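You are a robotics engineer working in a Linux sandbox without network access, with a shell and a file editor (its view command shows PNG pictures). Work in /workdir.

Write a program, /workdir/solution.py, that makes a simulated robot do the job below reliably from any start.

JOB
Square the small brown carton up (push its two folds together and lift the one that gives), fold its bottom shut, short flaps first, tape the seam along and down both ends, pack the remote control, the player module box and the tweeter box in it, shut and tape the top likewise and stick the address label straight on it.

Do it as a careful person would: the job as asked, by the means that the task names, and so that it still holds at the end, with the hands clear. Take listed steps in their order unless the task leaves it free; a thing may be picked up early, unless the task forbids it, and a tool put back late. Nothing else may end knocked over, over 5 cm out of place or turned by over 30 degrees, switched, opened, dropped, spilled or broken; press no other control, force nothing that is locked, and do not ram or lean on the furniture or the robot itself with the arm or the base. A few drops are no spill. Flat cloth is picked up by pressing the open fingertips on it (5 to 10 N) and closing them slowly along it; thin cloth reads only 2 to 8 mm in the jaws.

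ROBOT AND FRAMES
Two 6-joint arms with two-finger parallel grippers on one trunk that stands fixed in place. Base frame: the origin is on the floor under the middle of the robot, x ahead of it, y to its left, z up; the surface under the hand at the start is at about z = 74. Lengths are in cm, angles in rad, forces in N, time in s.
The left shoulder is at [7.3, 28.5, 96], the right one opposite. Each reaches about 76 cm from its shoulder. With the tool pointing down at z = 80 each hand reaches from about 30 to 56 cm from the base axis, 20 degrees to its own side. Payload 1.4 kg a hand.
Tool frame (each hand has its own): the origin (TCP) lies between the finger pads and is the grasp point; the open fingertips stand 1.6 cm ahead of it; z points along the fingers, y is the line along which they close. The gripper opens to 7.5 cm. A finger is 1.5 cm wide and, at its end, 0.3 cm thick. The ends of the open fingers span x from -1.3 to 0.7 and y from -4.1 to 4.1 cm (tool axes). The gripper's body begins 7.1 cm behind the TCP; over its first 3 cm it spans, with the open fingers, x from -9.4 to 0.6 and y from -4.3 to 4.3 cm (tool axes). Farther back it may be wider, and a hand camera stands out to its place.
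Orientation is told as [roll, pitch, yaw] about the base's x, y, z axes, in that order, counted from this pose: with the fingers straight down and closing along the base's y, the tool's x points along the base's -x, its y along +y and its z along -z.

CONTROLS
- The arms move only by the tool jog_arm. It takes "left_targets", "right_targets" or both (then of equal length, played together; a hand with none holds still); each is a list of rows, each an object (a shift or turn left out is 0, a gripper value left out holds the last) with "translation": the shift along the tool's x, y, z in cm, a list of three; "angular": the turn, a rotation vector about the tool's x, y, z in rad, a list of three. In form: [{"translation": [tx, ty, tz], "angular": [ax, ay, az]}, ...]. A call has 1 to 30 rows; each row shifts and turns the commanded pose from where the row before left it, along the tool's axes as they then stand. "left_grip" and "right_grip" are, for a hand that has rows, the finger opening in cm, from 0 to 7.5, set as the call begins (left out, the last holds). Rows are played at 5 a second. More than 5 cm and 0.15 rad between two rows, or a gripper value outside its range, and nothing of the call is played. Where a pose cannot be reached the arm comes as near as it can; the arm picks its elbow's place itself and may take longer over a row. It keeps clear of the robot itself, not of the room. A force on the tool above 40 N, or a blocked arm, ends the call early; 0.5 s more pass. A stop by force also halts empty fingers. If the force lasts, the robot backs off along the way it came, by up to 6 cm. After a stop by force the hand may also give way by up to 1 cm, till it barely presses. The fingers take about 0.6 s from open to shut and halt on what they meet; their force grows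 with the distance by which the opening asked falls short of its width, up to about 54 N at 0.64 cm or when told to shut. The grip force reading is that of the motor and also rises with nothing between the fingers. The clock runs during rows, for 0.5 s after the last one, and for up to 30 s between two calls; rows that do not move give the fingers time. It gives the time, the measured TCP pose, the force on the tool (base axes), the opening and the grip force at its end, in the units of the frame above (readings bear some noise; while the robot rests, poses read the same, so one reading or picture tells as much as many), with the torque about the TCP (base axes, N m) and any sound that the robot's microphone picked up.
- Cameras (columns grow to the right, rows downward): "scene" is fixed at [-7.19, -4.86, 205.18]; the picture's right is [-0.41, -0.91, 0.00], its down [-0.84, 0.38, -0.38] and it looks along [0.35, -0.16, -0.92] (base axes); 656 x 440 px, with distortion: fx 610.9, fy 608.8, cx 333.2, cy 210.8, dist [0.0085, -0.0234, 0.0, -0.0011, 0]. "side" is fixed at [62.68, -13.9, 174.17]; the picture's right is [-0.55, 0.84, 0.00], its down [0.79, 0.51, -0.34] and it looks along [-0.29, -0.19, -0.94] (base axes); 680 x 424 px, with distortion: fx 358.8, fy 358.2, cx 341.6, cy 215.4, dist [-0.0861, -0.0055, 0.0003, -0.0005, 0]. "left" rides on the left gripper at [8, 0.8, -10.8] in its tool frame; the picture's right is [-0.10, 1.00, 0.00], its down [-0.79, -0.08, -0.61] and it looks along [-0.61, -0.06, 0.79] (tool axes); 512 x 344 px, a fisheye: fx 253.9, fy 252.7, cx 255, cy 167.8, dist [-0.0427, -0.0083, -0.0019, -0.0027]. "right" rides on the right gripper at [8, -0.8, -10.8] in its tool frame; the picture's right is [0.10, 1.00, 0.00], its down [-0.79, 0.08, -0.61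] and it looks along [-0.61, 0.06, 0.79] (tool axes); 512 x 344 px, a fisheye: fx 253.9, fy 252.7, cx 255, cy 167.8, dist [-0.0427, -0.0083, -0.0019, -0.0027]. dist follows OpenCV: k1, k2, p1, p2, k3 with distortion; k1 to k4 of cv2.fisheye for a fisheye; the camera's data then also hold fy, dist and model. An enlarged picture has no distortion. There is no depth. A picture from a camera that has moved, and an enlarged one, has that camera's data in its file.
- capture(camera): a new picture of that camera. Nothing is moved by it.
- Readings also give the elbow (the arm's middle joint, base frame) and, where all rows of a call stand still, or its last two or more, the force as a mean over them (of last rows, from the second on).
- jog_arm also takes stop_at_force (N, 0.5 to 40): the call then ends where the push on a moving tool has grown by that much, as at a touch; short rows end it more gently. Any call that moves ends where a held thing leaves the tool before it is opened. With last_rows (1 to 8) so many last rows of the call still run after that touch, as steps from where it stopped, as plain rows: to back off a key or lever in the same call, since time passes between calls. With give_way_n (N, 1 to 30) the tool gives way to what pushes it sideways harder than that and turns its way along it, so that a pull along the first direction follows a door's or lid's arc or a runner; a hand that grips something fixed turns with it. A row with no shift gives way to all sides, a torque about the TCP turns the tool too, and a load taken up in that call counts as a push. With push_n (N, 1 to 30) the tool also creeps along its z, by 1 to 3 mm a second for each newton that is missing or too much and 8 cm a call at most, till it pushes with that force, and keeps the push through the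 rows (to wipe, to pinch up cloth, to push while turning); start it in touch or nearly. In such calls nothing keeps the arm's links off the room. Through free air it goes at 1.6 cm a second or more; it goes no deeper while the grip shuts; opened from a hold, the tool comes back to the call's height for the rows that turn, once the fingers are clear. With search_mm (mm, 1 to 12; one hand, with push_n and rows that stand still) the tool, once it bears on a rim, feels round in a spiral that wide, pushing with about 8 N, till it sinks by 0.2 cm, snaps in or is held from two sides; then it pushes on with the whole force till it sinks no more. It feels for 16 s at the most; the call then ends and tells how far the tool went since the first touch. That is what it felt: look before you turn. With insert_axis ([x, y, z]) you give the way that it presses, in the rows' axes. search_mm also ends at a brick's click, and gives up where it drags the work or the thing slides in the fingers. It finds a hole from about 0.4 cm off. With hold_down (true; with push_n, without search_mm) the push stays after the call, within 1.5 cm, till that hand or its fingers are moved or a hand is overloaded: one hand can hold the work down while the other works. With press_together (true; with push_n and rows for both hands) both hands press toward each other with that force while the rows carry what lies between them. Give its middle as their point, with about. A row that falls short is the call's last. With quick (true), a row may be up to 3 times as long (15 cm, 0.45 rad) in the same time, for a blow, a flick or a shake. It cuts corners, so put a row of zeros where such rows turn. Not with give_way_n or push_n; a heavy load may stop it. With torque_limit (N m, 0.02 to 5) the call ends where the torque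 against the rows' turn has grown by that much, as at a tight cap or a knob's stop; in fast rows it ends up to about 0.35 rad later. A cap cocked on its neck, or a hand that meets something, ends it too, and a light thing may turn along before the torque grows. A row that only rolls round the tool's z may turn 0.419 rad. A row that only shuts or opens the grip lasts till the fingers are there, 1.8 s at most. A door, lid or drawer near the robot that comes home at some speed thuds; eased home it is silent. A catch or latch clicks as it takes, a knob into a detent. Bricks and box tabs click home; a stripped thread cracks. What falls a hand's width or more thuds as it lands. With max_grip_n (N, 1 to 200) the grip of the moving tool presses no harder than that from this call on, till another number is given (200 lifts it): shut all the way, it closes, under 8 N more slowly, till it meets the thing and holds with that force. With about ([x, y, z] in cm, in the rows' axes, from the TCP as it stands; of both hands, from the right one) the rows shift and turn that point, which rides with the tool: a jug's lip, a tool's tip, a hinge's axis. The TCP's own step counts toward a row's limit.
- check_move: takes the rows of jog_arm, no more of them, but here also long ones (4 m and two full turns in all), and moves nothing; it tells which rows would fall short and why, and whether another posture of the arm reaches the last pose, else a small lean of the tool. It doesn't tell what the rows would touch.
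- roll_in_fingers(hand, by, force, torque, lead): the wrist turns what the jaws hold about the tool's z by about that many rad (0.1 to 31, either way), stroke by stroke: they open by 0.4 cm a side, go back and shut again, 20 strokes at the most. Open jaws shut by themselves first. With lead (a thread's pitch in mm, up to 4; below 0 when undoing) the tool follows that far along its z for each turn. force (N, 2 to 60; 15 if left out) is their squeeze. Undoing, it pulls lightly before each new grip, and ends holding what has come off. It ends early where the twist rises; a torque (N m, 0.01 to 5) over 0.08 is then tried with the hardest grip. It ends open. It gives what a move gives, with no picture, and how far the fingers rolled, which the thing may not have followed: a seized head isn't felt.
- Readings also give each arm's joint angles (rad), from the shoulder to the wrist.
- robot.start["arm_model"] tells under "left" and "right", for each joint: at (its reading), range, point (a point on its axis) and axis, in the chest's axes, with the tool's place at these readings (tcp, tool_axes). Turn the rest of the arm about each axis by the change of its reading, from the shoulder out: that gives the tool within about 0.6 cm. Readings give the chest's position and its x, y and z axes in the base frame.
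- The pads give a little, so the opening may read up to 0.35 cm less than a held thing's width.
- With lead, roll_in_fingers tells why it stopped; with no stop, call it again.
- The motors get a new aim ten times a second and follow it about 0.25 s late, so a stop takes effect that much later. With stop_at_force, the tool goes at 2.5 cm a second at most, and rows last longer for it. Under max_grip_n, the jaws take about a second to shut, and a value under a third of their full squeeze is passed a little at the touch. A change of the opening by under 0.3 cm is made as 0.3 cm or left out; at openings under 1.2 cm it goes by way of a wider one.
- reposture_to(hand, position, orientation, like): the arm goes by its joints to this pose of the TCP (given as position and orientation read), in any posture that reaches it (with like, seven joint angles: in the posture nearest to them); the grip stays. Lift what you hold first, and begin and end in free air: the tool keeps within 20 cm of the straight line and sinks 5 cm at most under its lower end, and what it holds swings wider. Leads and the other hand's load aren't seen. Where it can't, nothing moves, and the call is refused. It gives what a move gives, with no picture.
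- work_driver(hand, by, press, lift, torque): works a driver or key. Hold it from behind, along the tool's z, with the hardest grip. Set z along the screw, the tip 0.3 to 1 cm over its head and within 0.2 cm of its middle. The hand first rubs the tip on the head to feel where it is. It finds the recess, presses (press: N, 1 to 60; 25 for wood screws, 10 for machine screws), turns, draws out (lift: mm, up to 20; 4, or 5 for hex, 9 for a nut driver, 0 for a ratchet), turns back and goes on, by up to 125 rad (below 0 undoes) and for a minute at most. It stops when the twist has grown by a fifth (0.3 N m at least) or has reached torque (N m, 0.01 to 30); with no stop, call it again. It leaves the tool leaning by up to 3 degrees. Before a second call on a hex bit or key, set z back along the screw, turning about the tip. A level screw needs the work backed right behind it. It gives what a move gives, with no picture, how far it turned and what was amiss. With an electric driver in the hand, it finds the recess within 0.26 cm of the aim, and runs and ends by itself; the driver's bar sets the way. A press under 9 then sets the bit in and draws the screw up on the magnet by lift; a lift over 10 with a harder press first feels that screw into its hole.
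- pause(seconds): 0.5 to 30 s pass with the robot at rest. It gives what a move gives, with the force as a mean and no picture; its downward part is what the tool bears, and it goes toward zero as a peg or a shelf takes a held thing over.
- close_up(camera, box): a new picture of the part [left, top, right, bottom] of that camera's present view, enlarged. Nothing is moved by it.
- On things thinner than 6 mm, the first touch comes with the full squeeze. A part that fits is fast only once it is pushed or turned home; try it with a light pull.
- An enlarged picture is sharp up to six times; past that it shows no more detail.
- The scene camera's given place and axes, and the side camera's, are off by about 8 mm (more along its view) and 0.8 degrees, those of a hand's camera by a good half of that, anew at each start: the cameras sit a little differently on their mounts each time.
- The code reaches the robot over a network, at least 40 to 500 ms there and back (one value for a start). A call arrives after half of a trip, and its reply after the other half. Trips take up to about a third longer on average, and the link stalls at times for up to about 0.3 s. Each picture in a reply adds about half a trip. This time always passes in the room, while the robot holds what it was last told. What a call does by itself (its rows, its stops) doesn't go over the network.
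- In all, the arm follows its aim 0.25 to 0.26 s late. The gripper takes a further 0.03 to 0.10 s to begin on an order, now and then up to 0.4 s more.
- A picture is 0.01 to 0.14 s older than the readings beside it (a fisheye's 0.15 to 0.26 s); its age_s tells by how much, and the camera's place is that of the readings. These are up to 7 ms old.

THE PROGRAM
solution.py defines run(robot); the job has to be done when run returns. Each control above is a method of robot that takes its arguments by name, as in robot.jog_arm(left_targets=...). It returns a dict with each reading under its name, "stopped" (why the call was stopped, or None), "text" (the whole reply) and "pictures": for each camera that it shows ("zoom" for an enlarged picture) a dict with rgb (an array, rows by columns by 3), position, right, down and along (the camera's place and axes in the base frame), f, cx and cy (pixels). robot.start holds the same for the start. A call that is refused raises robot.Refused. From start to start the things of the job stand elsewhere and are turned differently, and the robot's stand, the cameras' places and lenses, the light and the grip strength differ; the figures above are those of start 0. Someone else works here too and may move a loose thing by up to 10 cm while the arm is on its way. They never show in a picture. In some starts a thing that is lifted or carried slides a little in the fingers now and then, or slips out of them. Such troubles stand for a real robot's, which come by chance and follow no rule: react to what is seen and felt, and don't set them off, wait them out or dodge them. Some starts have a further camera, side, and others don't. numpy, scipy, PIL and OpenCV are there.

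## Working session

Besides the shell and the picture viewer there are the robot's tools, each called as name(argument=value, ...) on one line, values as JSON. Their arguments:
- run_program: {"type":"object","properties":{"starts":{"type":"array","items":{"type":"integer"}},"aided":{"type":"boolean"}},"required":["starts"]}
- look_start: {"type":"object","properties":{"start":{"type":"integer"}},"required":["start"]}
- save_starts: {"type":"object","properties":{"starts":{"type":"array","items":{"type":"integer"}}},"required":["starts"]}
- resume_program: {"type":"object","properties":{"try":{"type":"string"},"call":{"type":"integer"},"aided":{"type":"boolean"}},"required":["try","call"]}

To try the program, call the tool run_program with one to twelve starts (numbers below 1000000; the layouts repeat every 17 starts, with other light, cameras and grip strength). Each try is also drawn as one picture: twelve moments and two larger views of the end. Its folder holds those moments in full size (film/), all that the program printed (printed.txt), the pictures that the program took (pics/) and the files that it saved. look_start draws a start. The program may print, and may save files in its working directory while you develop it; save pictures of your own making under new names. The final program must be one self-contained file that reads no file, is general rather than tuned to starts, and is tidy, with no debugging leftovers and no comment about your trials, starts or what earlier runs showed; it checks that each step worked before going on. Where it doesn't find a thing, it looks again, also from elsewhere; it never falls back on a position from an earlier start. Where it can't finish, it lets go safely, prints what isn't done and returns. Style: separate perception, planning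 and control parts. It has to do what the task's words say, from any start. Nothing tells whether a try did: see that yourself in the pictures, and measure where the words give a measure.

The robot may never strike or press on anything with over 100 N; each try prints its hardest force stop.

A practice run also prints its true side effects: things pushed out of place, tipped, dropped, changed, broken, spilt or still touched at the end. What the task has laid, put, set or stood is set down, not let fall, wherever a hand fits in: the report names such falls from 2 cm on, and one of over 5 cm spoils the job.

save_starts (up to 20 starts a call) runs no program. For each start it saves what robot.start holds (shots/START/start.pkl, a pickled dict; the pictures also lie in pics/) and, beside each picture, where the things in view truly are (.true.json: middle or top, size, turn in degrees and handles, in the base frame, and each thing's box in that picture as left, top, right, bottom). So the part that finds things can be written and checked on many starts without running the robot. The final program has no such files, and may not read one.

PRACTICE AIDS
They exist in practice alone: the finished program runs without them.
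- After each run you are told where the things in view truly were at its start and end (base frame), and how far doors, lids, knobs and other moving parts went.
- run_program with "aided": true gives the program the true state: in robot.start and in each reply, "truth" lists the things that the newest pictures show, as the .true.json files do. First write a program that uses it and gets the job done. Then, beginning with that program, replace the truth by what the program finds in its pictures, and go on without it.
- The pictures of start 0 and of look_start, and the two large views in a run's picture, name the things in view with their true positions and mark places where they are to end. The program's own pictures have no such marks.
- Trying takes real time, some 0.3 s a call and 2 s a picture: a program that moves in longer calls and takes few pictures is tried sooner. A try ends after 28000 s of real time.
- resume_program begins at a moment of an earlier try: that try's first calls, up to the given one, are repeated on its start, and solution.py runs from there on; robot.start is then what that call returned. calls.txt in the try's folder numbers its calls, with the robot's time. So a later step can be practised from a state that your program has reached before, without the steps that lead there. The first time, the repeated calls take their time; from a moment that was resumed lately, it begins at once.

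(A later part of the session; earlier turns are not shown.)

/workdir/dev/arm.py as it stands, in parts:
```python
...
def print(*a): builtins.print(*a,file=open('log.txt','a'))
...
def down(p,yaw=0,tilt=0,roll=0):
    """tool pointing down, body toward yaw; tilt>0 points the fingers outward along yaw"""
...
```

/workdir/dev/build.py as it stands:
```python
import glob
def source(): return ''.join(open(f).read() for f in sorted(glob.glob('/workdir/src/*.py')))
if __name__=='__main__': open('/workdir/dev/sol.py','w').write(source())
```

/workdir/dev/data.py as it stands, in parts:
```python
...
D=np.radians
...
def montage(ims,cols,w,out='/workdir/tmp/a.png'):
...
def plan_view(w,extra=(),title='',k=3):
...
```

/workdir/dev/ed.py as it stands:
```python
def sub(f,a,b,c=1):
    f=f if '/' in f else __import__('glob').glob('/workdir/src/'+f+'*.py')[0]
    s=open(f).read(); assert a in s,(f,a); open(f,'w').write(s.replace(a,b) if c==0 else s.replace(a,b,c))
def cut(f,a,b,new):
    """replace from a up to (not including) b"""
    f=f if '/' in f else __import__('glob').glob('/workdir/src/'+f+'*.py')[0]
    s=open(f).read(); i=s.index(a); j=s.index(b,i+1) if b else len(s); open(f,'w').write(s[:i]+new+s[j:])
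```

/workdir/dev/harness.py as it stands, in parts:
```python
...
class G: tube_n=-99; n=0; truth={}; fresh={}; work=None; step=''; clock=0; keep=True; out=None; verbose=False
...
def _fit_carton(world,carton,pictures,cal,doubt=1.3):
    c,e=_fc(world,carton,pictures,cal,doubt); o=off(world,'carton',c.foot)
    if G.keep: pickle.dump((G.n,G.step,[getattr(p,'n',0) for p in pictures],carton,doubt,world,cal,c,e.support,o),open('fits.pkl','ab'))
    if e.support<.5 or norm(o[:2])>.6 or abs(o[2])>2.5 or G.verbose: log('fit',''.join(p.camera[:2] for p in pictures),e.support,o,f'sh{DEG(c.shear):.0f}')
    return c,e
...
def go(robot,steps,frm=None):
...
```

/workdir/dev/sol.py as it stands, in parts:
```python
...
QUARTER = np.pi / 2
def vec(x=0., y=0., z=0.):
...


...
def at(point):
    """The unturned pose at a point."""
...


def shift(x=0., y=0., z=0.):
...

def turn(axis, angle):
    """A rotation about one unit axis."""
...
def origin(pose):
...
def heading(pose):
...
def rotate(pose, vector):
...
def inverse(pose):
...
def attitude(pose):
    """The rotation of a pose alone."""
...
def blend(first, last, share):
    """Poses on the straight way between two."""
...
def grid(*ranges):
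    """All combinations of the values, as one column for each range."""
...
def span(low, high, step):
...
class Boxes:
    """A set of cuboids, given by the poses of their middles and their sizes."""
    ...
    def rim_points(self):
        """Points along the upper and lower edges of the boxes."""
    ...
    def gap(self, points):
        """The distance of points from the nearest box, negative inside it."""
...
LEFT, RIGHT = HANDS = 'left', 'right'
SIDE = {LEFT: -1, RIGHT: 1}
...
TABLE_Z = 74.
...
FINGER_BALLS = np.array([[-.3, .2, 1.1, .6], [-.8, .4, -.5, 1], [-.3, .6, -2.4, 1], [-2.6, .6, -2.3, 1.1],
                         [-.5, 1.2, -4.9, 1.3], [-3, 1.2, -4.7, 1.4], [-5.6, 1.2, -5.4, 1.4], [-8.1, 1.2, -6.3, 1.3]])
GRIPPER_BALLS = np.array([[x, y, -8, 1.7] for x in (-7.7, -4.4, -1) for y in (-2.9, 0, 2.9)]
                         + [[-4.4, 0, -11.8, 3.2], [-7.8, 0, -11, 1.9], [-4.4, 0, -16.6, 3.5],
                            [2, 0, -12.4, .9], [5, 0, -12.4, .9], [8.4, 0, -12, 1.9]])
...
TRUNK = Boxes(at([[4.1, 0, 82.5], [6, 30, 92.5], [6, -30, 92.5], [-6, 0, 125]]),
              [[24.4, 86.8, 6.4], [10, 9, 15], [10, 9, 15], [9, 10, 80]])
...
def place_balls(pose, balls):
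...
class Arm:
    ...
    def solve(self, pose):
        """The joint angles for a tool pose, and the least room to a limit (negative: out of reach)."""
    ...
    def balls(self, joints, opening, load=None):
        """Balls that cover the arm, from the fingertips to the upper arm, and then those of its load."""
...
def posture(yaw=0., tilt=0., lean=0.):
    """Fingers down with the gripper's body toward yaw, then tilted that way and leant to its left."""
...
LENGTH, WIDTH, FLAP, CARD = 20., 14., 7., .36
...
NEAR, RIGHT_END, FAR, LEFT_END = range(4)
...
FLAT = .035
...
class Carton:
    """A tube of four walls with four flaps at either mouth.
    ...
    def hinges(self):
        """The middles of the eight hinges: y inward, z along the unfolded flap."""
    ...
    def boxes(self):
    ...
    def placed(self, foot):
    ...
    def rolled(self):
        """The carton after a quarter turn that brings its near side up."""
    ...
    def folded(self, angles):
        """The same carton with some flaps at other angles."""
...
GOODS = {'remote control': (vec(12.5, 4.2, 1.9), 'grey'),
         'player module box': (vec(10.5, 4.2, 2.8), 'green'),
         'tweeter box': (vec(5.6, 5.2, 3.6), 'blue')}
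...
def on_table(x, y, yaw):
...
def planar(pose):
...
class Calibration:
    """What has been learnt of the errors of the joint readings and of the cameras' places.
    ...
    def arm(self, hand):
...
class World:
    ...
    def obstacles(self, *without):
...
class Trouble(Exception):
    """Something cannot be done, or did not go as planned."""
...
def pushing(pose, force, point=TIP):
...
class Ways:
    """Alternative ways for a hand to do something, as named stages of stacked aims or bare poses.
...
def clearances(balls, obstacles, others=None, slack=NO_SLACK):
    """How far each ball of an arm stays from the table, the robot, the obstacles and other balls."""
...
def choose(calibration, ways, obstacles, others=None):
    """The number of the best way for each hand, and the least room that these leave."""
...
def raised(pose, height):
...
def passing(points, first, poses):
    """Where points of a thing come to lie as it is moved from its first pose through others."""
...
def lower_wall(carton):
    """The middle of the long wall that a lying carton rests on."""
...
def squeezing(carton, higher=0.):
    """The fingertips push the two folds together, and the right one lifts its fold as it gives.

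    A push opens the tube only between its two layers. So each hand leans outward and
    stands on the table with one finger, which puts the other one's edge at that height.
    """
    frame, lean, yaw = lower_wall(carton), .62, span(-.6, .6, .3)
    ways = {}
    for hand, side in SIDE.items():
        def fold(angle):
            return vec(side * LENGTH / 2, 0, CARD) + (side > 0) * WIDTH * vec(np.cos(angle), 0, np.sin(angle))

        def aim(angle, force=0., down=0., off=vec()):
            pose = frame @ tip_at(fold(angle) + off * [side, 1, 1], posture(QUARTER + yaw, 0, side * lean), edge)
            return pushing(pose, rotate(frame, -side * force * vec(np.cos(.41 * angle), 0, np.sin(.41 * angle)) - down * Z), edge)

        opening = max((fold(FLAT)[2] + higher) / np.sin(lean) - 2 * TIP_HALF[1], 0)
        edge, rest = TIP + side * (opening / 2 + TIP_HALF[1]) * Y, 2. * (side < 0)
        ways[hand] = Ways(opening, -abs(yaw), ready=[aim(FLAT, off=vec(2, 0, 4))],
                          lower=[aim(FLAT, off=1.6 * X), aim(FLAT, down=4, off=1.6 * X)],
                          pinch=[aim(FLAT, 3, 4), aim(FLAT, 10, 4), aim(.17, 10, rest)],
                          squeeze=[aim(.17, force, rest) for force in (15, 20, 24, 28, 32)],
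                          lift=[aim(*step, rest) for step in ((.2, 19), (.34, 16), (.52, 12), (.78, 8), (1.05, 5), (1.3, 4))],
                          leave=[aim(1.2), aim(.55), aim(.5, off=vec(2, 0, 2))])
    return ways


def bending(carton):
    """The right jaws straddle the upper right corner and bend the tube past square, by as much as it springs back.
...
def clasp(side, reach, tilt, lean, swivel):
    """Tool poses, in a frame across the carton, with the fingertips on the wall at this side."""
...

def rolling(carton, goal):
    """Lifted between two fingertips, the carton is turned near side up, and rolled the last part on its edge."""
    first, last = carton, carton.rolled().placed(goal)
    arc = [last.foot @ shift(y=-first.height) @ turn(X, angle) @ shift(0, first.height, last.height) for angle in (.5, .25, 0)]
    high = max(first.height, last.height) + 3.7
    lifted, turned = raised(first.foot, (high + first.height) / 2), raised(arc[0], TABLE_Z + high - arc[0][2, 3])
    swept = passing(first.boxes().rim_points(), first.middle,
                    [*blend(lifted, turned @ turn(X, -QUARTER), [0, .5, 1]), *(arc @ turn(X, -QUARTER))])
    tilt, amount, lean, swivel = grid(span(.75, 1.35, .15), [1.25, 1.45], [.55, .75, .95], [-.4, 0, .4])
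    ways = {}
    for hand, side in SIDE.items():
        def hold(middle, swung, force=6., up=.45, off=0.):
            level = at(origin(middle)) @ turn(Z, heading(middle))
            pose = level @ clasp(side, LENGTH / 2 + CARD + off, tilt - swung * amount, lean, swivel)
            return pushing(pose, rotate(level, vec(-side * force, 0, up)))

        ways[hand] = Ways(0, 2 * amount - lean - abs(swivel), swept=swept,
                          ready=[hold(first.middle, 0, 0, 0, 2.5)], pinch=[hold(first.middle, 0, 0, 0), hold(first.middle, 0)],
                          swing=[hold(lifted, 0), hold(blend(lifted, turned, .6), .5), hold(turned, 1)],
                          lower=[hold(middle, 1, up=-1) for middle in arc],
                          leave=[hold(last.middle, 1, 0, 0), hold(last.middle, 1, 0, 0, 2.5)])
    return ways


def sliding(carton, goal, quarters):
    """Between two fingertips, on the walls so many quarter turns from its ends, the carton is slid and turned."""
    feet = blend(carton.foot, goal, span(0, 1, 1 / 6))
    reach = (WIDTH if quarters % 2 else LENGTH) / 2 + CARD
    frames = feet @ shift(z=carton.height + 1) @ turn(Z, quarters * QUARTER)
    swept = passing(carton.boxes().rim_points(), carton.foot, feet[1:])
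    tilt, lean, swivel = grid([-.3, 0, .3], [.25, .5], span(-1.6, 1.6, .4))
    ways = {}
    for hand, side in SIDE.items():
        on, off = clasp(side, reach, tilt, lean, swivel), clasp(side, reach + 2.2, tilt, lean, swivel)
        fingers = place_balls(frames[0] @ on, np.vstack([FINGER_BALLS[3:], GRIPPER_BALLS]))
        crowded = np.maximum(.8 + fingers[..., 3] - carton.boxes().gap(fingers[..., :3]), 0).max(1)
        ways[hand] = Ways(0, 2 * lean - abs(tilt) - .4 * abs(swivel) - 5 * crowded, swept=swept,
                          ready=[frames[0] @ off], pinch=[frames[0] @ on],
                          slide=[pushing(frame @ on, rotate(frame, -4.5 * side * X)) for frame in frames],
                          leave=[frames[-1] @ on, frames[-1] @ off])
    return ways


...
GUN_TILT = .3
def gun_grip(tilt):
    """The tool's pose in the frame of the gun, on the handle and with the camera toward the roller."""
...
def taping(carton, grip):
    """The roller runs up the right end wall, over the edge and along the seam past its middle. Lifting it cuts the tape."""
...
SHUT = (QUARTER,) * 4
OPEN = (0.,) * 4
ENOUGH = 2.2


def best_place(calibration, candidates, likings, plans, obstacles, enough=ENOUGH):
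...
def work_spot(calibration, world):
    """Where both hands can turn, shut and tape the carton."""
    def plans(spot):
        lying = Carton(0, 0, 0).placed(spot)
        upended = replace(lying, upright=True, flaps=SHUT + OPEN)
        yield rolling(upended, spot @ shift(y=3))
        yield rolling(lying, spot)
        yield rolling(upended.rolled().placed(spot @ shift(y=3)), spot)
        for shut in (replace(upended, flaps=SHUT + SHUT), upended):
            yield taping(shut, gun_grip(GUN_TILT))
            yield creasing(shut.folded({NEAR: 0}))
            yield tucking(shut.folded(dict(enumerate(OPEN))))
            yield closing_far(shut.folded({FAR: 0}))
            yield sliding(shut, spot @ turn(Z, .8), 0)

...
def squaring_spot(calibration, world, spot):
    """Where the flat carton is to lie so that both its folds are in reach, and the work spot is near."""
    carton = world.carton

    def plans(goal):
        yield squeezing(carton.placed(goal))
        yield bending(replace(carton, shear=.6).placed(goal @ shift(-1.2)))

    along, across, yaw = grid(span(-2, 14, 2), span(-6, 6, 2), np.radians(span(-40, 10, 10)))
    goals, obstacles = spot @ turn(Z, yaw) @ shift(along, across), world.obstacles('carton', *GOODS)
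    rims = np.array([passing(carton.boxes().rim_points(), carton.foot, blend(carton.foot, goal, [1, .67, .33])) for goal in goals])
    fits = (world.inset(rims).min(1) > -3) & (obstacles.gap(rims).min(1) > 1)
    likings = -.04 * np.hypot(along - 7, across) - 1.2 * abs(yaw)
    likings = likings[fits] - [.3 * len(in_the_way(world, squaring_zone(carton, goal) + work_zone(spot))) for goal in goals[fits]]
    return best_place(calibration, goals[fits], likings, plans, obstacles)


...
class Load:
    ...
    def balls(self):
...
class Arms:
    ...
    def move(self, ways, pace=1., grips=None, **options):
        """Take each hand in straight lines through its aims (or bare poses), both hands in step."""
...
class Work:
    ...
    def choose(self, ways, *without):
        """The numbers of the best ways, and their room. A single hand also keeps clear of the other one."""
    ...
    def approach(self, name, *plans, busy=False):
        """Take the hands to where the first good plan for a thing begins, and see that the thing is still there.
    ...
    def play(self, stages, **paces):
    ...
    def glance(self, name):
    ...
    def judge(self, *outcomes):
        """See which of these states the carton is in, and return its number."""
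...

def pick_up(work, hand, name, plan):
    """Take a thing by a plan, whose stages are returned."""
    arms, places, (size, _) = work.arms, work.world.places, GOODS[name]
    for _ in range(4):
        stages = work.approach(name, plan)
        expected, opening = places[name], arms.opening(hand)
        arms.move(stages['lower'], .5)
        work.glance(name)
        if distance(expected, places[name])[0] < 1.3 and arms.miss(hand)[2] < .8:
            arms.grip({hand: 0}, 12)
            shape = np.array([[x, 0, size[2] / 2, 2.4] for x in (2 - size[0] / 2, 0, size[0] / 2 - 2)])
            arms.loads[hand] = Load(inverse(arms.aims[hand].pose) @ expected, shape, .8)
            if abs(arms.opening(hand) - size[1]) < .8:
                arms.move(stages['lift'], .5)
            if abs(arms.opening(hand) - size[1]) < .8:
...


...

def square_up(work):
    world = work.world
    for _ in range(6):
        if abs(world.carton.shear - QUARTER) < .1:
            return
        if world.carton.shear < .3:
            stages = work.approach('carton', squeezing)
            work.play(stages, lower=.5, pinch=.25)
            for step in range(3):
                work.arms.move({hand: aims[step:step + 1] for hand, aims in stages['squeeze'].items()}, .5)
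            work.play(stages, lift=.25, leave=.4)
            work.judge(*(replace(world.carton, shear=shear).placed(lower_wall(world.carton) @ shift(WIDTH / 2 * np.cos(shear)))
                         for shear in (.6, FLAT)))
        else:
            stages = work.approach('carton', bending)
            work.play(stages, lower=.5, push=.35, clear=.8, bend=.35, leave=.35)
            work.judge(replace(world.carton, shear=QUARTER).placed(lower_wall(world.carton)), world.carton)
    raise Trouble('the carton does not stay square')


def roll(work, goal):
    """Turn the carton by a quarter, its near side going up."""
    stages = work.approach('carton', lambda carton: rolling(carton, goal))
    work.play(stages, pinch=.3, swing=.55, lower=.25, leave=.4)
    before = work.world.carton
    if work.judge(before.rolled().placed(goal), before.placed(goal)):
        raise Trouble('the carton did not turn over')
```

```bash
cd /workdir && cat tmp/s1.py | head -30; cat > tmp/e.py <<'E'
import sys; sys.path.insert(0,'dev')
from ed import *
cut('d2','def rolling(carton, goal):','def sliding(','''def turning_over(carton, goal, shares, clearance):
    """Poses of the carton's middle as its near side goes up, with its lowest edge just above the table."""
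    poses = blend(carton.foot, goal, shares) @ turn(X, -QUARTER * np.array(shares))
    rims = passing(carton.boxes().rim_points(), carton.middle, [poses])
    return raised(poses, TABLE_Z + np.array(clearance) - rims[..., 2].min(1))


def raising(carton, goal):
    """The left hand takes the lying carton by its upper near flap and stands it up."""
    middles = turning_over(carton, goal, [.1, .3, .5, .7, .9, 1, 1], [1.5, 1, 1, 1, 1, 1.2, 0])
    along, slant, flip = grid([-3, 0, 3, 5], span(.3, 1.2, .15), [0, np.pi])
    edge = inverse(carton.middle) @ carton.hinges()[FAR] @ shift(along, 0, FLAP - 1.2)
    grip = edge @ posture(np.pi, slant) @ turn(Z, flip)
    body = place_balls(carton.middle @ grip, np.vstack([GRIPPER_BALLS, FINGER_BALLS[4:] * [1, -1, 1, 1] - [0, 2.5, 0, 0],
                                                        FINGER_BALLS[4:] + [0, 2.5, 0, 0]]))
    crowded = np.maximum(1.2 + body[..., 3] - carton.boxes().gap(body[..., :3]), 0).max(1)
    return {LEFT: Ways(5, -.1 * abs(along) - abs(slant - .6) - 5 * crowded, swept=passing(carton.boxes().rim_points(), carton.middle, middles),
                       ready=[carton.middle @ grip @ shift(z=-7)], reach=[carton.middle @ grip],
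                       swing=[middle @ grip for middle in middles[:-1]], lower=[middles[-1] @ grip],
                       leave=[raised(middles[-1] @ grip @ shift(z=-5), 2)])}


def tipping(carton, goal):
    """The upright carton is lifted between two fingertips, by its near side so that it swings over, and laid down."""
    pivot = shift(0, -4, -1)
    middles = turning_over(carton, goal, [0, .45, .75, 1, 1], [0, .5, 1.5, 5, 0])
    swept = passing(carton.boxes().rim_points(), carton.middle, middles[1:])
    first, *swing, last = at(origin(middles @ pivot)) @ turn(Z, heading(middles))
    tilt, amount, lean, swivel = grid(span(.45, 1.2, .15), [1.05, 1.25, 1.45], [.55, .75, .95], [-.4, 0, .4])
    ways = {}
    for hand, side in SIDE.items():
        def hold(frame, swung, force=6., up=.45, off=0.):
            pose = frame @ clasp(side, LENGTH / 2 + CARD + off, tilt - swung * amount, lean, swivel)
            return pushing(pose, rotate(frame, vec(-side * force, 0, up)))

        ways[hand] = Ways(0, 2 * amount - lean, swept=swept,
                          ready=[hold(first, 0, 0, 0, 2.5)], pinch=[hold(first, 0, 0, 0), hold(first, 0)],
                          swing=[hold(frame, swung) for frame, swung in zip(swing, (.45, .75, 1))],
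                          lower=[hold(raised(last, 2), 1), hold(last, 1, up=-1.5)],
                          leave=[hold(last, 1, 0, 0), hold(last, 1, 0, 0, 2.5)])
    return ways


''')
cut('d3',"        yield rolling(upended, spot @ shift(y=3))","        for shut in",'''        yield tipping(upended, spot @ LAID_DOWN)
        yield raising(upended.rolled().placed(spot @ LAID_DOWN), spot)
''')
sub('d3','''        lying = Carton(0, 0, 0).placed(spot)
        upended = replace(lying, upright=True, flaps=SHUT + OPEN)
''','''        upended = Carton(*planar(spot), upright=True, flaps=SHUT + OPEN)
''')
sub('d3',"ENOUGH = 2.2\n","ENOUGH = 2.2\nLAID_DOWN = shift(y=3)\n")
sub('d3',"""        yield bending(replace(carton, shear=.6).placed(goal @ shift(-1.2)))
""","""        yield raising(replace(carton, shear=QUARTER).placed(goal @ shift(-WIDTH / 2)), spot)
        yield bending(replace(carton, shear=.6).placed(goal @ shift(-1.2)))
""")
sub('d3',"grid(span(-2, 14, 2), span(-6, 6, 2), np.radians(span(-40, 10, 10)))","grid(span(-8, 14, 2), span(-6, 8, 2), np.radians(span(-40, 10, 10)))")
E
python3 tmp/e.py; python3 dev/build.py; cat > tmp/s5.py <<'E'
import sys; sys.path.insert(0,'dev')
from data import *
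cal=Calibration()
def table(f,name):
    print(name)
    for x in (42,38,34,30):
        print(x,' | '.join(' '.join('%4.1f'%choose(cal,f(on_table(x,y,D(yaw))),Boxes())[1] for y in(0,-6,-12,-18,-24)) for yaw in(-85,-100,-115)))
if __name__=='__main__':
    table(lambda s:raising(Carton(*planar(s)),s),'raising')
    table(lambda s:tipping(Carton(*planar(s),True,flaps=SHUT+OPEN),s@LAID_DOWN),'tipping')
    table(lambda s:squeezing(Carton(*planar(s),shear=FLAT)),'squeeze')
E
python3 tmp/s5.py
```

```text
import sys; sys.path.insert(0,'/workdir/dev')
from data import *
W=pickle.load(open('/workdir/tmp/worlds.pkl','rb')); cal=Calibration()
def ops(x,y,yaw):
    out={}
    for nm,fl in(('B',0),('T',QUARTER)):
        C=Carton(x,y,yaw,True,QUARTER,(0,)*4+(fl,)*4); S=C.folded({1:1.57,3:1.57}); K=S.folded({0:1.57,2:1.57})
        out['tuck'+nm]=lambda C=C:tucking(C); out['crea'+nm]=lambda S=S:creasing(S); out['far'+nm]=lambda S=S:closing_far(S.folded({0:1})); out['pres'+nm]=lambda K=K:pressing(K.folded({0:.58}))
        out['tp0'+nm]=lambda K=K:taping(K,gun_grip(0)); out['tp3'+nm]=lambda K=K:taping(K,gun_grip(.3))
        for a in(1,-1): out[f'sl{a}'+nm]=lambda K=K,a=a:sliding(K,K.foot@turn(Z,a*QUARTER),0)
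    L=Carton(x,y,yaw); B=L.rolled().folded({i:QUARTER for i in range(4)})
    out['roll1']=lambda:rolling(L,L.foot); out['roll2']=lambda:rolling(B,L.foot@shift(y=4)); out['roll3']=lambda:rolling(B.rolled(),L.foot)
    F=Carton(x,y,yaw,shear=FLAT); out['sq']=lambda:squeezing(F); out['bend']=lambda:bending(replace(F,shear=.6))
    return out
if __name__=='__main__':
  first=True
  for cx,cy in((42,-3),(42,-12),(40,-22),(36,-12),(36,-20),(32,-14),(32,-22)):
    for yaw in(-75,-90,-105,-120):
        o=ops(cx,cy,D(yaw)); t=time.time()
        if first: print(' '*11,*[k.rjust(5) for k in o]); first=False
        print(f'{cx:2} {cy:3} {yaw:4}',*[f'{choose(cal,w(),Boxes())[1]:5.1f}' for w in o.values()],round(time.time()-t,1))
raising
42 -4.1 -3.4 -2.2 -2.2 -2.2 | -5.0 -6.6 -6.0 -3.7 -2.9 | -6.5 -5.9 -6.7 -8.2 -10.4
38 -2.8 -2.2 -2.2 -2.2 -2.2 | -5.9 -5.9 -4.5 -3.9 -2.2 | -5.5 -3.3 -2.3 -4.5 -6.9
34 -3.1 -2.4 -2.2 -2.2 -2.2 | -5.5 -4.3 -4.1 -3.2 -2.2 | -4.8 -4.7 -3.9 -2.7 -3.7
30 -4.7 -4.4 -4.0 -2.9 -2.2 | -4.8 -4.7 -3.5 -2.9 -2.2 | -7.2 -6.8 -6.7 -5.9 -4.3
tipping
42  2.9  3.0  3.0  3.0  2.5 |  3.0  3.0  2.6  2.6  3.0 |  1.6  0.2 -1.6 -3.3 -5.3
38  3.0  2.9  3.0  2.7  3.0 |  3.0  2.9  2.1  2.6  2.1 |  3.0  3.0  2.1  0.5 -1.7
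34  2.5  2.1  2.8  2.3  2.0 |  1.9  2.2  1.2  0.4  0.1 |  2.5  2.1  1.1 -1.6 -0.3
30  0.9  0.8  0.9  0.2  0.9 |  0.2  0.2 -1.6 -0.4  0.2 | -1.3 -1.3 -1.3 -3.5 -2.0
squeeze
42  3.0  3.0  3.0  3.0  3.0 |  3.0  3.0  3.0  3.0  3.0 |  3.0  3.0  3.0  3.0  3.0
38  3.0  3.0  3.0  3.0  3.0 |  3.0  3.0  3.0  3.0  3.0 |  3.0  2.9  3.0  3.0  2.7
34  3.0  3.0  3.0  3.0  3.0 |  3.0  3.0  3.0  3.0  3.0 |  0.7  0.7  0.7  1.0  3.0
30  3.0  3.0  3.0  3.0  3.0 |  3.0  3.0  3.0  3.0  3.0 | -2.1 -2.1 -2.1 -2.1  3.0
```

```bash
cd /workdir && cat >> dev/data.py <<'E'
def why(ways,cal=None,obst=Boxes(),numbers=None):
    """which limit binds on the best way"""
    cal=cal or Calibration(); n,room=(numbers,0) if numbers else choose(cal,ways,obst); print('room %.1f'%room,n)
    for h,k in n.items():
        w=ways[h]; P=w.poses[k]; q,r=cal.arm(h).solve(P); g=clearances(cal.arm(h).balls(q,w.opening,w.load),obst+w.avoid,None,w.slack)
        names=[s for s,a in w.stages.items() for _ in a]
        for i,s in enumerate(names): print(h[0],s[:6].ljust(6),origin(P[i]).round(0),'z',P[i][:3,2].round(1),'q',q[i].round(1),'reach %.1f gap %.1f@%d'%(r[i],g[i].min(),g[i].argmin()))
        if w.swept is not None: print('swept %.1f'%(obst+TRUNK).gap(w.swept).min(),'liking %.1f'%w.liking[k])
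E
cat > tmp/t.py <<'E'
import sys; sys.path.insert(0,'dev')
from data import *
s=on_table(40,-12,D(-90)); why(raising(Carton(*planar(s)),s))
E
python3 tmp/t.py
```

```text
room -3.3 {'left': np.int64(32)}
l ready  [24. -5. 89.] z [ 0.8 -0.6 -0. ] q [-1.5  0.8  2.5 -1.8 -0.9  1.6] reach -3.3 gap -2.2@32
l reach  [29. -9. 89.] z [ 0.8 -0.6 -0. ] q [-1.4  0.9  2.3 -1.6 -0.8  1.6] reach -1.3 gap -2.2@32
l swing  [31. -9. 93.] z [ 0.8 -0.6 -0.1] q [-1.3  0.5  2.4 -1.2 -0.7  1.4] reach 4.6 gap 5.5@16
l swing  [34. -9. 98.] z [ 0.7 -0.6 -0.4] q [-1.2  0.2  2.1 -0.4 -0.5  1.1] reach 10.9 gap 7.9@39
l swing  [ 38.  -9. 101.] z [ 0.6 -0.6 -0.6] q [-1.   0.2  1.8  0.2 -0.2  0.9] reach 13.9 gap 7.8@39
l swing  [ 42.  -9. 102.] z [ 0.4 -0.6 -0.7] q [-0.9  0.4  1.3  0.6  0.1  0.8] reach 7.2 gap 7.0@39
l swing  [45. -9. 99.] z [ 0.1 -0.6 -0.8] q [-0.7  0.9  0.6  1.1  0.3  0.8] reach 0.8 gap 6.0@39
l swing  [47. -9. 98.] z [-0.  -0.6 -0.8] q [-0.7  1.1  0.2  1.4  0.5  0.8] reach -2.2 gap 6.3@39
l lower  [47. -9. 96.] z [-0.  -0.6 -0.8] q [-0.7  1.1  0.2  1.4  0.5  0.8] reach -1.6 gap 6.3@39
l leave  [ 47.  -6. 103.] z [-0.  -0.6 -0.8] q [-0.6  1.   0.2  1.5  0.5  0.8] reach -3.3 gap 6.1@39
swept 9.8 liking -0.3
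```

```bash
cd /workdir && cat > tmp/e.py <<'E'
import sys; sys.path.insert(0,'dev')
from ed import *
cut('d2','def raising(carton, goal):','def tipping(','''def raising(carton, goal):
    """The left hand takes the lying carton by its upper near flap and stands it on its far edge.

    From there it tips upright with the flap loose between the jaws.
    """
    standing_up, short = carton.rolled().placed(goal), .3
    on_edge = goal @ shift(y=WIDTH / 2) @ turn(X, short) @ shift(0, -WIDTH / 2, standing_up.height)
    middles = [*turning_over(carton, goal @ shift(y=-4), [.15, .35, .55], 1), raised(on_edge, 1), on_edge]
    along, slant, slope = grid(span(-3, 6, 1.5), span(.45, 1.2, .15), [.1, .25])

    def grip(middle, pitch=0.):
        pose = inverse(carton.middle) @ carton.hinges()[FAR] @ shift(along, 0, FLAP - 1.4) @ posture(np.pi, slant)
        return middle @ at(origin(pose)) @ turn(X, pitch) @ attitude(pose)

    first, last = grip(carton.middle, -slope), grip(standing_up.middle @ turn(X, -QUARTER), short)
    ready = at(rotate(carton.foot, vec(0, -5.5))) @ first
    body = place_balls(first, np.vstack([GRIPPER_BALLS, FINGER_BALLS[4:] * [1, -1, 1, 1] - [0, 2.5, 0, 0],
                                         FINGER_BALLS[4:] + [0, 2.5, 0, 0]]))
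    crowded = np.maximum(1.2 + body[..., 3] - carton.boxes().gap(body[..., :3]), 0).max(1)
    return {LEFT: Ways(5, -.1 * abs(along) - 3 * slope - slant - 8 * crowded,
                       swept=passing(carton.boxes().rim_points(), carton.middle, middles), ready=[ready], reach=[first],
                       swing=[grip(middle) for middle in middles], settle=[last], leave=[raised(last @ shift(z=-4), 3)])}


''')
E
python3 tmp/e.py; python3 dev/build.py; python3 tmp/t.py; python3 tmp/s5.py | head -5
```

```text
room -6.2 {'left': np.int64(0)}
l ready  [ 24. -15.  89.] z [ 0.9 -0.4 -0.1] q [-1.5  0.8  2.  -1.1 -1.1  1.4] reach 5.1 gap -1.0@22
l reach  [ 30. -15.  89.] z [ 0.9 -0.4 -0.1] q [-1.4  0.9  2.  -1.1 -1.   1.4] reach 4.8 gap 0.7@32
l swing  [ 31. -15.  94.] z [ 0.9 -0.4 -0.2] q [-1.4  0.6  1.9 -0.7 -0.9  1.2] reach 7.8 gap 6.6@37
l swing  [ 33. -15.  99.] z [ 0.8 -0.4 -0.5] q [-1.3  0.5  1.7  0.1 -0.7  0.9] reach 10.6 gap 7.4@39
l swing  [ 36. -15. 101.] z [ 0.6 -0.4 -0.7] q [-1.1  0.5  1.2  0.6 -0.4  0.7] reach 6.2 gap 7.1@39
l swing  [ 25. -15.  88.] z [ 0.9 -0.4  0.3] q [-1.5  1.3  1.8 -2.  -1.   2.1] reach -5.6 gap -6.2@27
l swing  [ 25. -15.  87.] z [ 0.9 -0.4  0.3] q [-1.5  1.3  1.7 -2.  -1.   2.1] reach -5.7 gap -6.2@27
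l settle [ 47. -15.  96.] z [ 0.3 -0.4 -0.9] q [-0.9  1.1  0.2  1.2  0.1  0.8] reach -2.7 gap 6.4@39
l leave  [ 46. -13. 103.] z [ 0.3 -0.4 -0.9] q [-0.9  1.   0.2  1.3  0.1  0.8] reach -4.0 gap 6.2@39
swept 7.1 liking -1.1
raising
42 -9.6 -6.9 -6.2 -7.1 -7.0 | -12.4 -9.4 -6.7 -6.1 -3.9 | -14.5 -12.3 -9.2 -5.9 -5.5
38 -10.6 -7.7 -6.2 -6.4 -6.9 | -13.4 -10.2 -7.2 -6.6 -8.0 | -17.0 -13.1 -9.8 -7.1 -3.8
34 -11.6 -8.6 -6.4 -6.4 -6.7 | -14.2 -10.7 -7.7 -6.2 -7.3 | -17.7 -13.7 -10.3 -7.3 -6.5
30 -12.1 -8.7 -6.7 -6.4 -6.7 | -14.8 -11.2 -8.0 -6.2 -7.1 | -18.2 -14.1 -10.6 -7.6 -6.8
```

```bash
cd /workdir && cat > tmp/e.py <<'E'
import sys; sys.path.insert(0,'dev')
from ed import *
cut('d2',"    standing_up, short = carton.rolled()","    middles = [*turning",'''    short = .3
    on_edge, upright = goal @ shift(y=WIDTH / 2) @ turn(X, [short - QUARTER, -QUARTER]) @ shift(0, -carton.rolled().height, WIDTH / 2)
''')
sub('d2',"grip(standing_up.middle @ turn(X, -QUARTER), short)","grip(upright, short)")
E
python3 tmp/e.py; python3 dev/build.py; python3 tmp/t.py; python3 tmp/s5.py | head -5; python3 - <<'E'
import sys; sys.path.insert(0,'/workdir/dev')
from data import *
s=on_table(40,-12,D(-90)); print(raising(Carton(*planar(s)),s)[LEFT].liking.reshape(7,6,2)[...,1].round(1))
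E
```

```text
room -1.3 {'left': np.int64(69)}
l ready  [24. -8. 89.] z [ 0.5 -0.9 -0.1] q [-1.3  0.6  2.7 -1.6 -0.3  1.3] reach -1.3 gap 0.2@13
l reach  [30. -8. 89.] z [ 0.5 -0.9 -0.1] q [-1.1  0.6  2.6 -1.6 -0.1  1.3] reach -0.6 gap 1.7@32
l swing  [31. -8. 94.] z [ 0.5 -0.9 -0.1] q [-1.1  0.3  2.6 -1.3 -0.   1.4] reach 2.9 gap 7.3@32
l swing  [33. -8. 99.] z [ 0.4 -0.9 -0.3] q [-1.   0.   2.4 -0.6  0.1  1.1] reach 7.7 gap 8.2@39
l swing  [ 36.  -8. 101.] z [ 0.3 -0.9 -0.4] q [-0.8  0.1  2.1 -0.2  0.3  0.9] reach 11.3 gap 8.2@39
l swing  [ 54.  -7. 100.] z [ 0.1 -0.9 -0.5] q [-0.5  0.8  1.   0.5  0.8  0.9] reach 3.6 gap 6.3@39
l swing  [54. -7. 99.] z [ 0.1 -0.9 -0.5] q [-0.5  0.7  1.   0.5  0.8  0.9] reach 4.0 gap 6.3@39
l settle [61. -7. 96.] z [ 0.1 -0.9 -0.5] q [-0.5  1.2  0.2  0.8  0.8  0.9] reach -1.0 gap 7.2@39
l leave  [ 61.  -4. 101.] z [ 0.1 -0.9 -0.5] q [-0.4  1.1  0.2  1.   0.8  1. ] reach -1.2 gap 7.0@39
swept 8.5 liking -2.2
raising
42 -1.6 -0.8 -0.6 -0.4 -3.1 | -6.4 -6.0 -6.7 -8.3 -10.5 | -11.3 -13.1 -14.9 -17.2 -19.0
38 -0.1 -0.1 -0.2 -0.5 -0.6 | -4.1 -4.2 -3.3 -4.8 -7.2 | -8.3 -9.4 -11.4 -13.2 -15.5
34 -0.3 -0.4 -0.4 -0.5 -0.6 | -1.9 -2.0 -1.7 -2.3 -3.9 | -6.0 -7.0 -8.0 -9.6 -12.1
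30 -4.5 -3.5 -1.5 -1.8 -1.3 | -1.5 -1.5 -1.5 -1.5 -1.5 | -3.3 -4.5 -4.9 -6.0 -8.8
[[ -1.5  -1.6  -8.8 -15.4 -17.  -20.1]
 [ -1.4  -1.5  -1.6  -3.9  -4.9  -8. ]
 [ -1.2  -1.4  -1.5  -1.6  -1.8  -5.7]
 [ -1.4  -1.5  -1.6  -1.8  -2.   -5.8]
 [ -1.5  -1.6  -1.8  -2.   -2.1  -5.9]
 [ -1.6  -1.8  -2.   -2.1  -2.2  -3.6]
 [ -1.8  -2.   -2.1  -2.2  -2.4  -6. ]]
```

```bash
cd /workdir && sed -i 's/-carton.rolled().height, WIDTH \/ 2)/-carton.rolled().height, -WIDTH \/ 2)/; s/span(.45, 1.2, .15), \[.1, .25\])/span(.45, 1.05, .15), [.1, .25, .4])/' src/d2_plans.py;  python3 dev/build.py; python3 tmp/t.py; python3 tmp/s5.py | head -5
```

```text
room 1.3 {'left': np.int64(50)}
l ready  [ 24. -11.  89.] z [ 0.8 -0.6 -0.3] q [-1.5  0.5  2.3 -0.8 -0.8  1. ] reach 9.0 gap 1.3@22
l reach  [ 30. -11.  89.] z [ 0.8 -0.6 -0.3] q [-1.3  0.5  2.3 -0.8 -0.7  1.1] reach 8.4 gap 3.2@16
l swing  [ 31. -10.  94.] z [ 0.8 -0.6 -0.2] q [-1.3  0.4  2.3 -0.9 -0.7  1.3] reach 7.4 gap 7.3@16
l swing  [ 33. -10.  99.] z [ 0.7 -0.6 -0.4] q [-1.2  0.2  2.  -0.2 -0.5  1. ] reach 12.4 gap 7.8@39
l swing  [ 36. -10. 101.] z [ 0.5 -0.6 -0.6] q [-1.1  0.3  1.7  0.3 -0.2  0.8] reach 12.4 gap 7.7@39
l swing  [ 41. -11.  96.] z [ 0.2 -0.6 -0.8] q [-0.9  0.6  1.3  0.6  0.2  0.7] reach 6.8 gap 6.6@39
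l swing  [ 41. -11.  95.] z [ 0.2 -0.6 -0.8] q [-0.9  0.6  1.3  0.6  0.2  0.7] reach 7.3 gap 6.6@39
l settle [ 47. -10.  96.] z [ 0.2 -0.6 -0.8] q [-0.8  0.8  0.9  0.8  0.2  0.8] reach 2.7 gap 6.0@39
l leave  [ 46.  -8. 102.] z [ 0.2 -0.6 -0.8] q [-0.7  0.7  0.7  1.   0.3  0.8] reach 1.6 gap 6.1@39
swept 8.5 liking -2.0
raising
42  1.8  1.8  1.9  1.8  1.7 |  1.8  2.0  2.2  2.3  0.4 |  0.4 -0.2 -1.8 -4.1 -6.5
38  0.6  0.6  0.6  0.6  0.4 |  0.8  0.8  0.9  0.8  1.4 | -0.1  1.0  0.7 -0.8 -3.2
34  0.5  0.4  0.4  0.5  0.4 |  0.6  0.6  0.6  0.5  0.4 | -0.2  0.6  0.9  0.8 -0.1
30 -4.5 -3.5 -2.5 -2.7 -1.8 | -1.5 -2.5 -1.5 -1.5 -1.5 | -1.7 -1.7 -1.7 -1.7 -1.7
```

```bash
cd /workdir && python3 - <<'E'
import sys; sys.path.insert(0,'dev')
from ed import *
sub('d2',"vec(0, -5.5))) @ first","vec(0, -5, .5))) @ first")
sub('d2',"return {LEFT: Ways(5, -.1 * abs(along) - 3 * slope","return {LEFT: Ways(4, -.1 * abs(along) - 5 * slope")
sub('d2',"[1, -1, 1, 1] - [0, 2.5, 0, 0]","[1, -1, 1, 1] - [0, 2, 0, 0]"); sub('d2',"FINGER_BALLS[4:] + [0, 2.5, 0, 0]","FINGER_BALLS[4:] + [0, 2, 0, 0]")
E
python3 dev/build.py; cat > tmp/s6.py <<'E'
import sys; sys.path.insert(0,'dev')
from data import *
from multiprocessing import Pool
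W=pickle.load(open('/workdir/tmp/worlds.pkl','rb')); cal=Calibration()
f3=lambda P:'%3.0f %3.0f %4.0f'%(P[0,3],P[1,3],np.degrees(heading(P)))
def one(n):
    w=W[n]; t=time.process_time(); s=work_spot(cal,w); g=squaring_spot(cal,w,s); t=time.process_time()-t; o=w.obstacles('carton',*GOODS); c=w.carton; up=Carton(*planar(s),True,flaps=SHUT+OPEN)
    r=lambda ways:'%4.1f'%choose(cal,ways,o)[1]
    print('%2d'%n,f3(c.foot),'|',f3(g),r(squeezing(c.placed(g))),r(bending(replace(c,shear=.6).placed(g@shift(-1.2)))),r(raising(replace(c,shear=QUARTER).placed(g@shift(-7)),s)),'|',f3(s),r(tipping(up,s@LAID_DOWN)),r(raising(up.rolled().placed(s@LAID_DOWN),s)),r(taping(replace(up,flaps=SHUT+SHUT),gun_grip(GUN_TILT))),'%.0fs'%t,flush=True)
    return plan_view(w,[(c.placed(g).boxes(),(255,0,255)),(up.boxes(),(0,120,255))],n,2)
with Pool(2) as p: montage(p.map(one,range(17),1),6,220)
E
OMP_NUM_THREADS=1 python3 tmp/s6.py | sort -n
```

```text
 0  27 -27 -108 |  40 -22  -95  3.0  3.0  2.2 |  40 -18  -95  3.0  3.0  3.0 4s
 1  27 -19 -137 |  39 -18 -100  3.0  3.0  2.3 |  40 -12  -90  3.0  2.9  3.0 7s
 2  26  -4  -82 |  39  -2 -120  2.6  3.0  0.9 |  40 -12  -90  3.0  2.9  3.0 5s
 3  27 -35 -128 |  37 -32 -100  3.0  3.0  1.9 |  40 -24 -100  2.5  3.0  3.0 4s
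 4  35 -29 -128 |  36 -25 -125  2.4  2.9  3.0 |  38 -22  -95  2.5  2.3  2.7 5s
 5  25 -14 -149 |  37  -8 -120  1.7  3.0  1.6 |  42  -4  -90  1.7  2.2  3.0 18s
 6  40 -38 -144 |  35 -29 -115  3.0  3.0  2.6 |  38 -22  -95  2.5  2.3  2.7 3s
 7  20 -28 -123 |  33 -15 -100  1.3  3.0  1.3 |  36 -20  -90  1.7  1.8  2.4 11s
 8  29 -32 -150 |  32 -26 -115  2.4  3.0  2.2 |  38 -22  -95  2.3  2.3  2.7 4s
 9  31  -4  -72 |  36  -6  -90  2.7  3.0  1.5 |  40 -12  -90  2.6  2.9  3.0 5s
10  29 -27 -132 |  40 -16  -95  3.0  3.0  2.2 |  38 -12  -95  2.6  2.4  3.0 5s
11  28 -23 -138 |  38 -20 -105  3.0  3.0  3.0 |  40 -14  -95  2.5  3.0  3.0 6s
12  47  -5 -110 |  38  -4  -90  2.2  3.0  1.5 |  40 -12  -90  2.6  2.9  3.0 6s
13  40 -28 -116 |  40 -16  -95  3.0  3.0  2.3 |  40 -18  -95  3.0  3.0  3.0 4s
14  28 -29 -165 |  40 -22  -95  2.9  3.0  2.2 |  40 -18  -95  3.0  3.0  3.0 5s
15  21 -31 -127 |  30 -12  -90  0.6  0.9 -0.1 |  30 -16  -90  0.1  0.3  1.4 11s
16  33 -28 -136 |  38 -14 -100  2.7  3.0  1.8 |  38 -12  -90  2.6  2.1  2.9 9s
```

View /workdir/tmp/a.png

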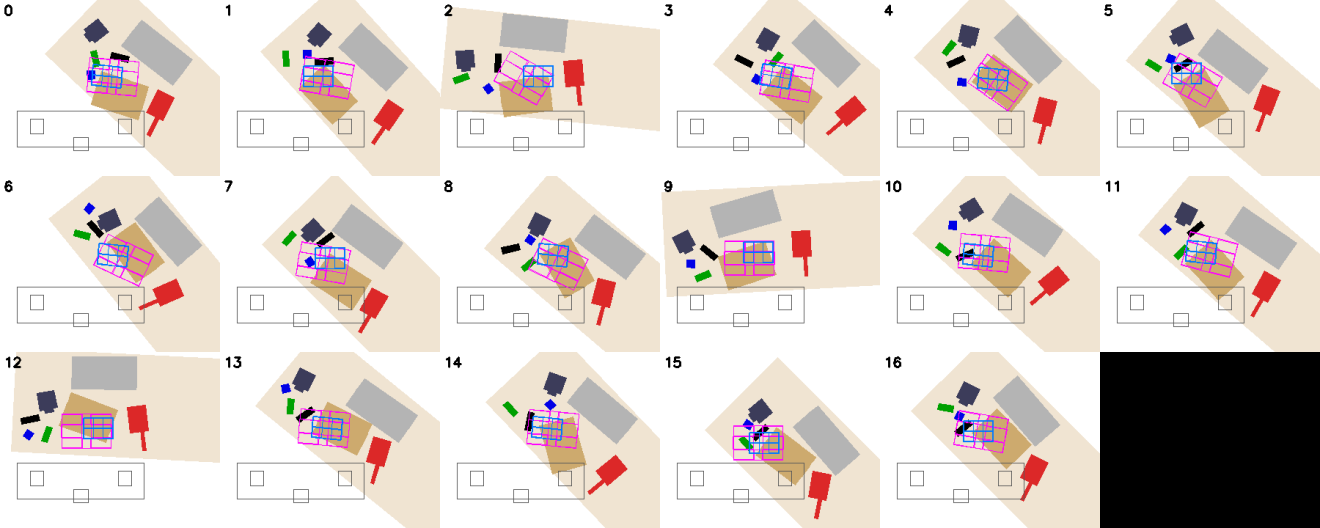

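```bash
cd /workdir && cat > tmp/e.py <<'E'
import sys; sys.path.insert(0,'dev')
from ed import *
sub('d2',"squeeze=[aim(.17, force, rest) for force in (15, 20, 24, 28, 32)],\n","squeeze=[aim(.17, 17, rest)], strain=[aim(.17, 25, rest)],\n")
sub('d2',"((.2, 19), (.34, 16), (.52, 12), (.78, 8), (1.05, 5), (1.3, 4))","((.22, 17), (.34, 15), (.52, 12), (.78, 8), (1.05, 5), (1.35, 4))")
cut('g_','def square_up(',None,'''def square_up(work):
    world = work.world

    def sheared(shear):
        return replace(world.carton, shear=shear).placed(lower_wall(world.carton) @ shift(WIDTH / 2 * np.cos(shear)))

    for attempt in range(10):
        if abs(world.carton.shear - QUARTER) < .06:
            return
        if world.carton.shear < .3:
            stages = work.approach('carton', partial(squeezing, higher=(0, .12, -.12)[attempt % 3]))
            work.play(stages, lower=.5, pinch=.25, squeeze=.5)
            if attempt:
                work.play(stages, strain=.5)
            work.play(stages, lift=.25, leave=.4)
            work.judge(sheared(.5), sheared(FLAT))
        else:
            stages = work.approach('carton', bending)
            work.play(stages, lower=.5, push=.35, clear=.8, bend=.35)
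            time.sleep(3)
            work.play(stages, leave=.35)
            work.judge(sheared(1.5), world.carton)
    raise Trouble('the carton does not stay square')


def stand_up(work):
    """Turn the lying carton by a quarter, its near mouth going up, onto the work spot."""
    arms, world = work.arms, work.world
    for _ in range(3):
        stages = work.approach('carton', lambda carton: raising(carton, work.spot))
        work.play(stages, reach=.5)
        arms.grip({LEFT: 0}, FLAP_GRIP)
        work.play(stages, swing=.6)
        arms.grip({LEFT: 1.6})
        work.play(stages, settle=.3, leave=.6)
        if not work.judge(world.carton.rolled().placed(work.spot), world.carton):
            return
    raise Trouble('the carton does not stand up')


def lay_down(work):
    """Turn the upright carton by a quarter, its near side going up."""
    world, goal = work.world, work.spot @ LAID_DOWN
    for _ in range(3):
        stages = work.approach('carton', lambda carton: tipping(carton, goal))
        work.play(stages, pinch=.3, swing=.5, lower=.3, leave=.4)
        if not work.judge(world.carton.rolled().placed(goal), world.carton):
            return
    raise Trouble('the carton does not lie down')


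# =============================================================================
# The job: shutting and taping
# =============================================================================

def shut(work):
    """Fold the upper flaps in, the short ones first. The left hand stays on them; its way off is returned."""
    arms, world = work.arms, work.world
    short = work.approach('carton', tucking)
    work.play(short, lower=.6, fold=.35, hold=.35, leave=.6)
    world.carton = world.carton.folded({LEFT_END: 1.55, RIGHT_END: 1.55})
    near = work.approach('carton', creasing, busy=True)
    work.play(near, reach=.5)
    arms.grip({LEFT: 0}, FLAP_GRIP)
    work.play(near, start=.6)
    arms.move({RIGHT: [raised(arms.aims[RIGHT].pose, 0) @ shift(z=-9)]}, .6)
    work.play(near, finish=.6)
    world.carton = world.carton.folded({NEAR: 1.})
    far = work.approach('carton', closing_far, busy=True)['fold'][RIGHT]
    arms.move({RIGHT: far, LEFT: [pushing(arms.aims[LEFT].pose, aim.wrench[:3] * [-.7, -.7, 0]) for aim in far]}, .3)
    arms.grip({LEFT: 1.6})
    work.play(near, back=.6, leave=.6)
    world.carton = world.carton.folded({NEAR: .55, FAR: QUARTER})
    lid = work.approach('carton', pressing, busy=True)
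    work.play(lid, lower=.6, fold=.3, press=.5)
    arms.move({RIGHT: [far[-1].pose, raised(far[-1].pose, 3) @ shift(z=-5)]}, .7)
    world.carton = world.carton.folded({NEAR: QUARTER})
    work.glance('carton')
    return lid['leave']
''')
sub('g_',"def pick_up(","FLAP_GRIP = 20\n\n\ndef pick_up(")
H='/workdir/dev/harness.py'
sub(H,"f'sh{DEG(c.shear):.0f}')","f'sh{DEG(c.shear):.0f}',*([DEG(c.flaps[:4]).round()] if max(c.flaps[:4])>.1 else []))")
E
python3 tmp/e.py; python3 dev/build.py; cat > solution.py <<'E'
import sys; sys.path.insert(0,'/workdir/dev')
from harness import *
G.show=('pinch','squeeze','bend','stand','shut')
def run(robot): go(robot,[('survey',survey),('room',make_room),('square',square_up),('stand',stand_up),('shut',shut)])
E
python3 dev/fake.py 2 7 | grep -v ==; grep -n "max_grip_n\|grip=" runs/03[4-7]*/solution.py | cut -c1-170 | head
```

```text
-- 2
72 FAIL Trouble the carton does not stay square square_up:2138
-- 7
80 FAIL Trouble the carton does not stay square square_up:2138
runs/034_start12/solution.py:6:    b.move({'left':[F@pose([-8,-3,2])@inv(F)@b.aim['left'],corner(F,lam,0,back=6)]},grip={'left':4.5},hold=1); report(b,'pre'); b.snap('lef
runs/035_start12/solution.py:13:    b.move({'left':corner(F,lam,1.),'right':far(0,out=1.5,dz=4)},grip={'right':0}); report(b,'above')
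runs/035_start12/solution.py:25:    b.move({'right':[down([38,-30,104],0,.3),up(12)@G@Tg,up(5)@G@Tg]},grip={'right':5.5}); b.snap('side'); G=gun_frame(b.truth['red tape g
runs/036_start12/solution.py:9:    b.move({'left':[corner(F,lam,1.),corner(F,lam,1.12)],'right':[up(5)@far(0,6),far(0,6)]},grip={'right':4.5},hold=1); brief(b,'pre')
runs/036_start12/solution.py:14:    b.move({'left':[corner(F,lam,1.12),corner(F,lam,.7)],'right':[far(1.3),far(.85)]},grip={'left':1.6,'right':1.6},hold=1); brief(b,'open
runs/036_start12/solution.py:17:    b.move({'left':[S(9),S(7)],'right':[far(.85,12),down([38,-30,104],0,.3)]},grip={'left':7.5}); brief(b,'over'); b.snap('left'); b.zoom(
runs/036_start12/solution.py:20:        b.move({'left':S(z,f)},step=.5,grip={'left':w},hold=1); brief(b,(w,z,f))
runs/037_start12/solution.py:9:    b.move({'left':[corner(F,lam,1.),corner(F,lam,1.12)],'right':[up(5)@far(0,6),far(0,6)]},grip={'right':4.5},hold=1); brief(b,'pre')
runs/037_start12/solution.py:13:    b.move({'left':[corner(F,lam,1.12),corner(F,lam,.7)]},grip={'left':1.6},hold=1)
runs/037_start12/solution.py:16:    b.move({'left':[S(9,0,-1),S(7,0,-1)]},grip={'left':7.5}); brief(b,'over'); b.snap('left'); b.snap('right'); b.mark()
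```

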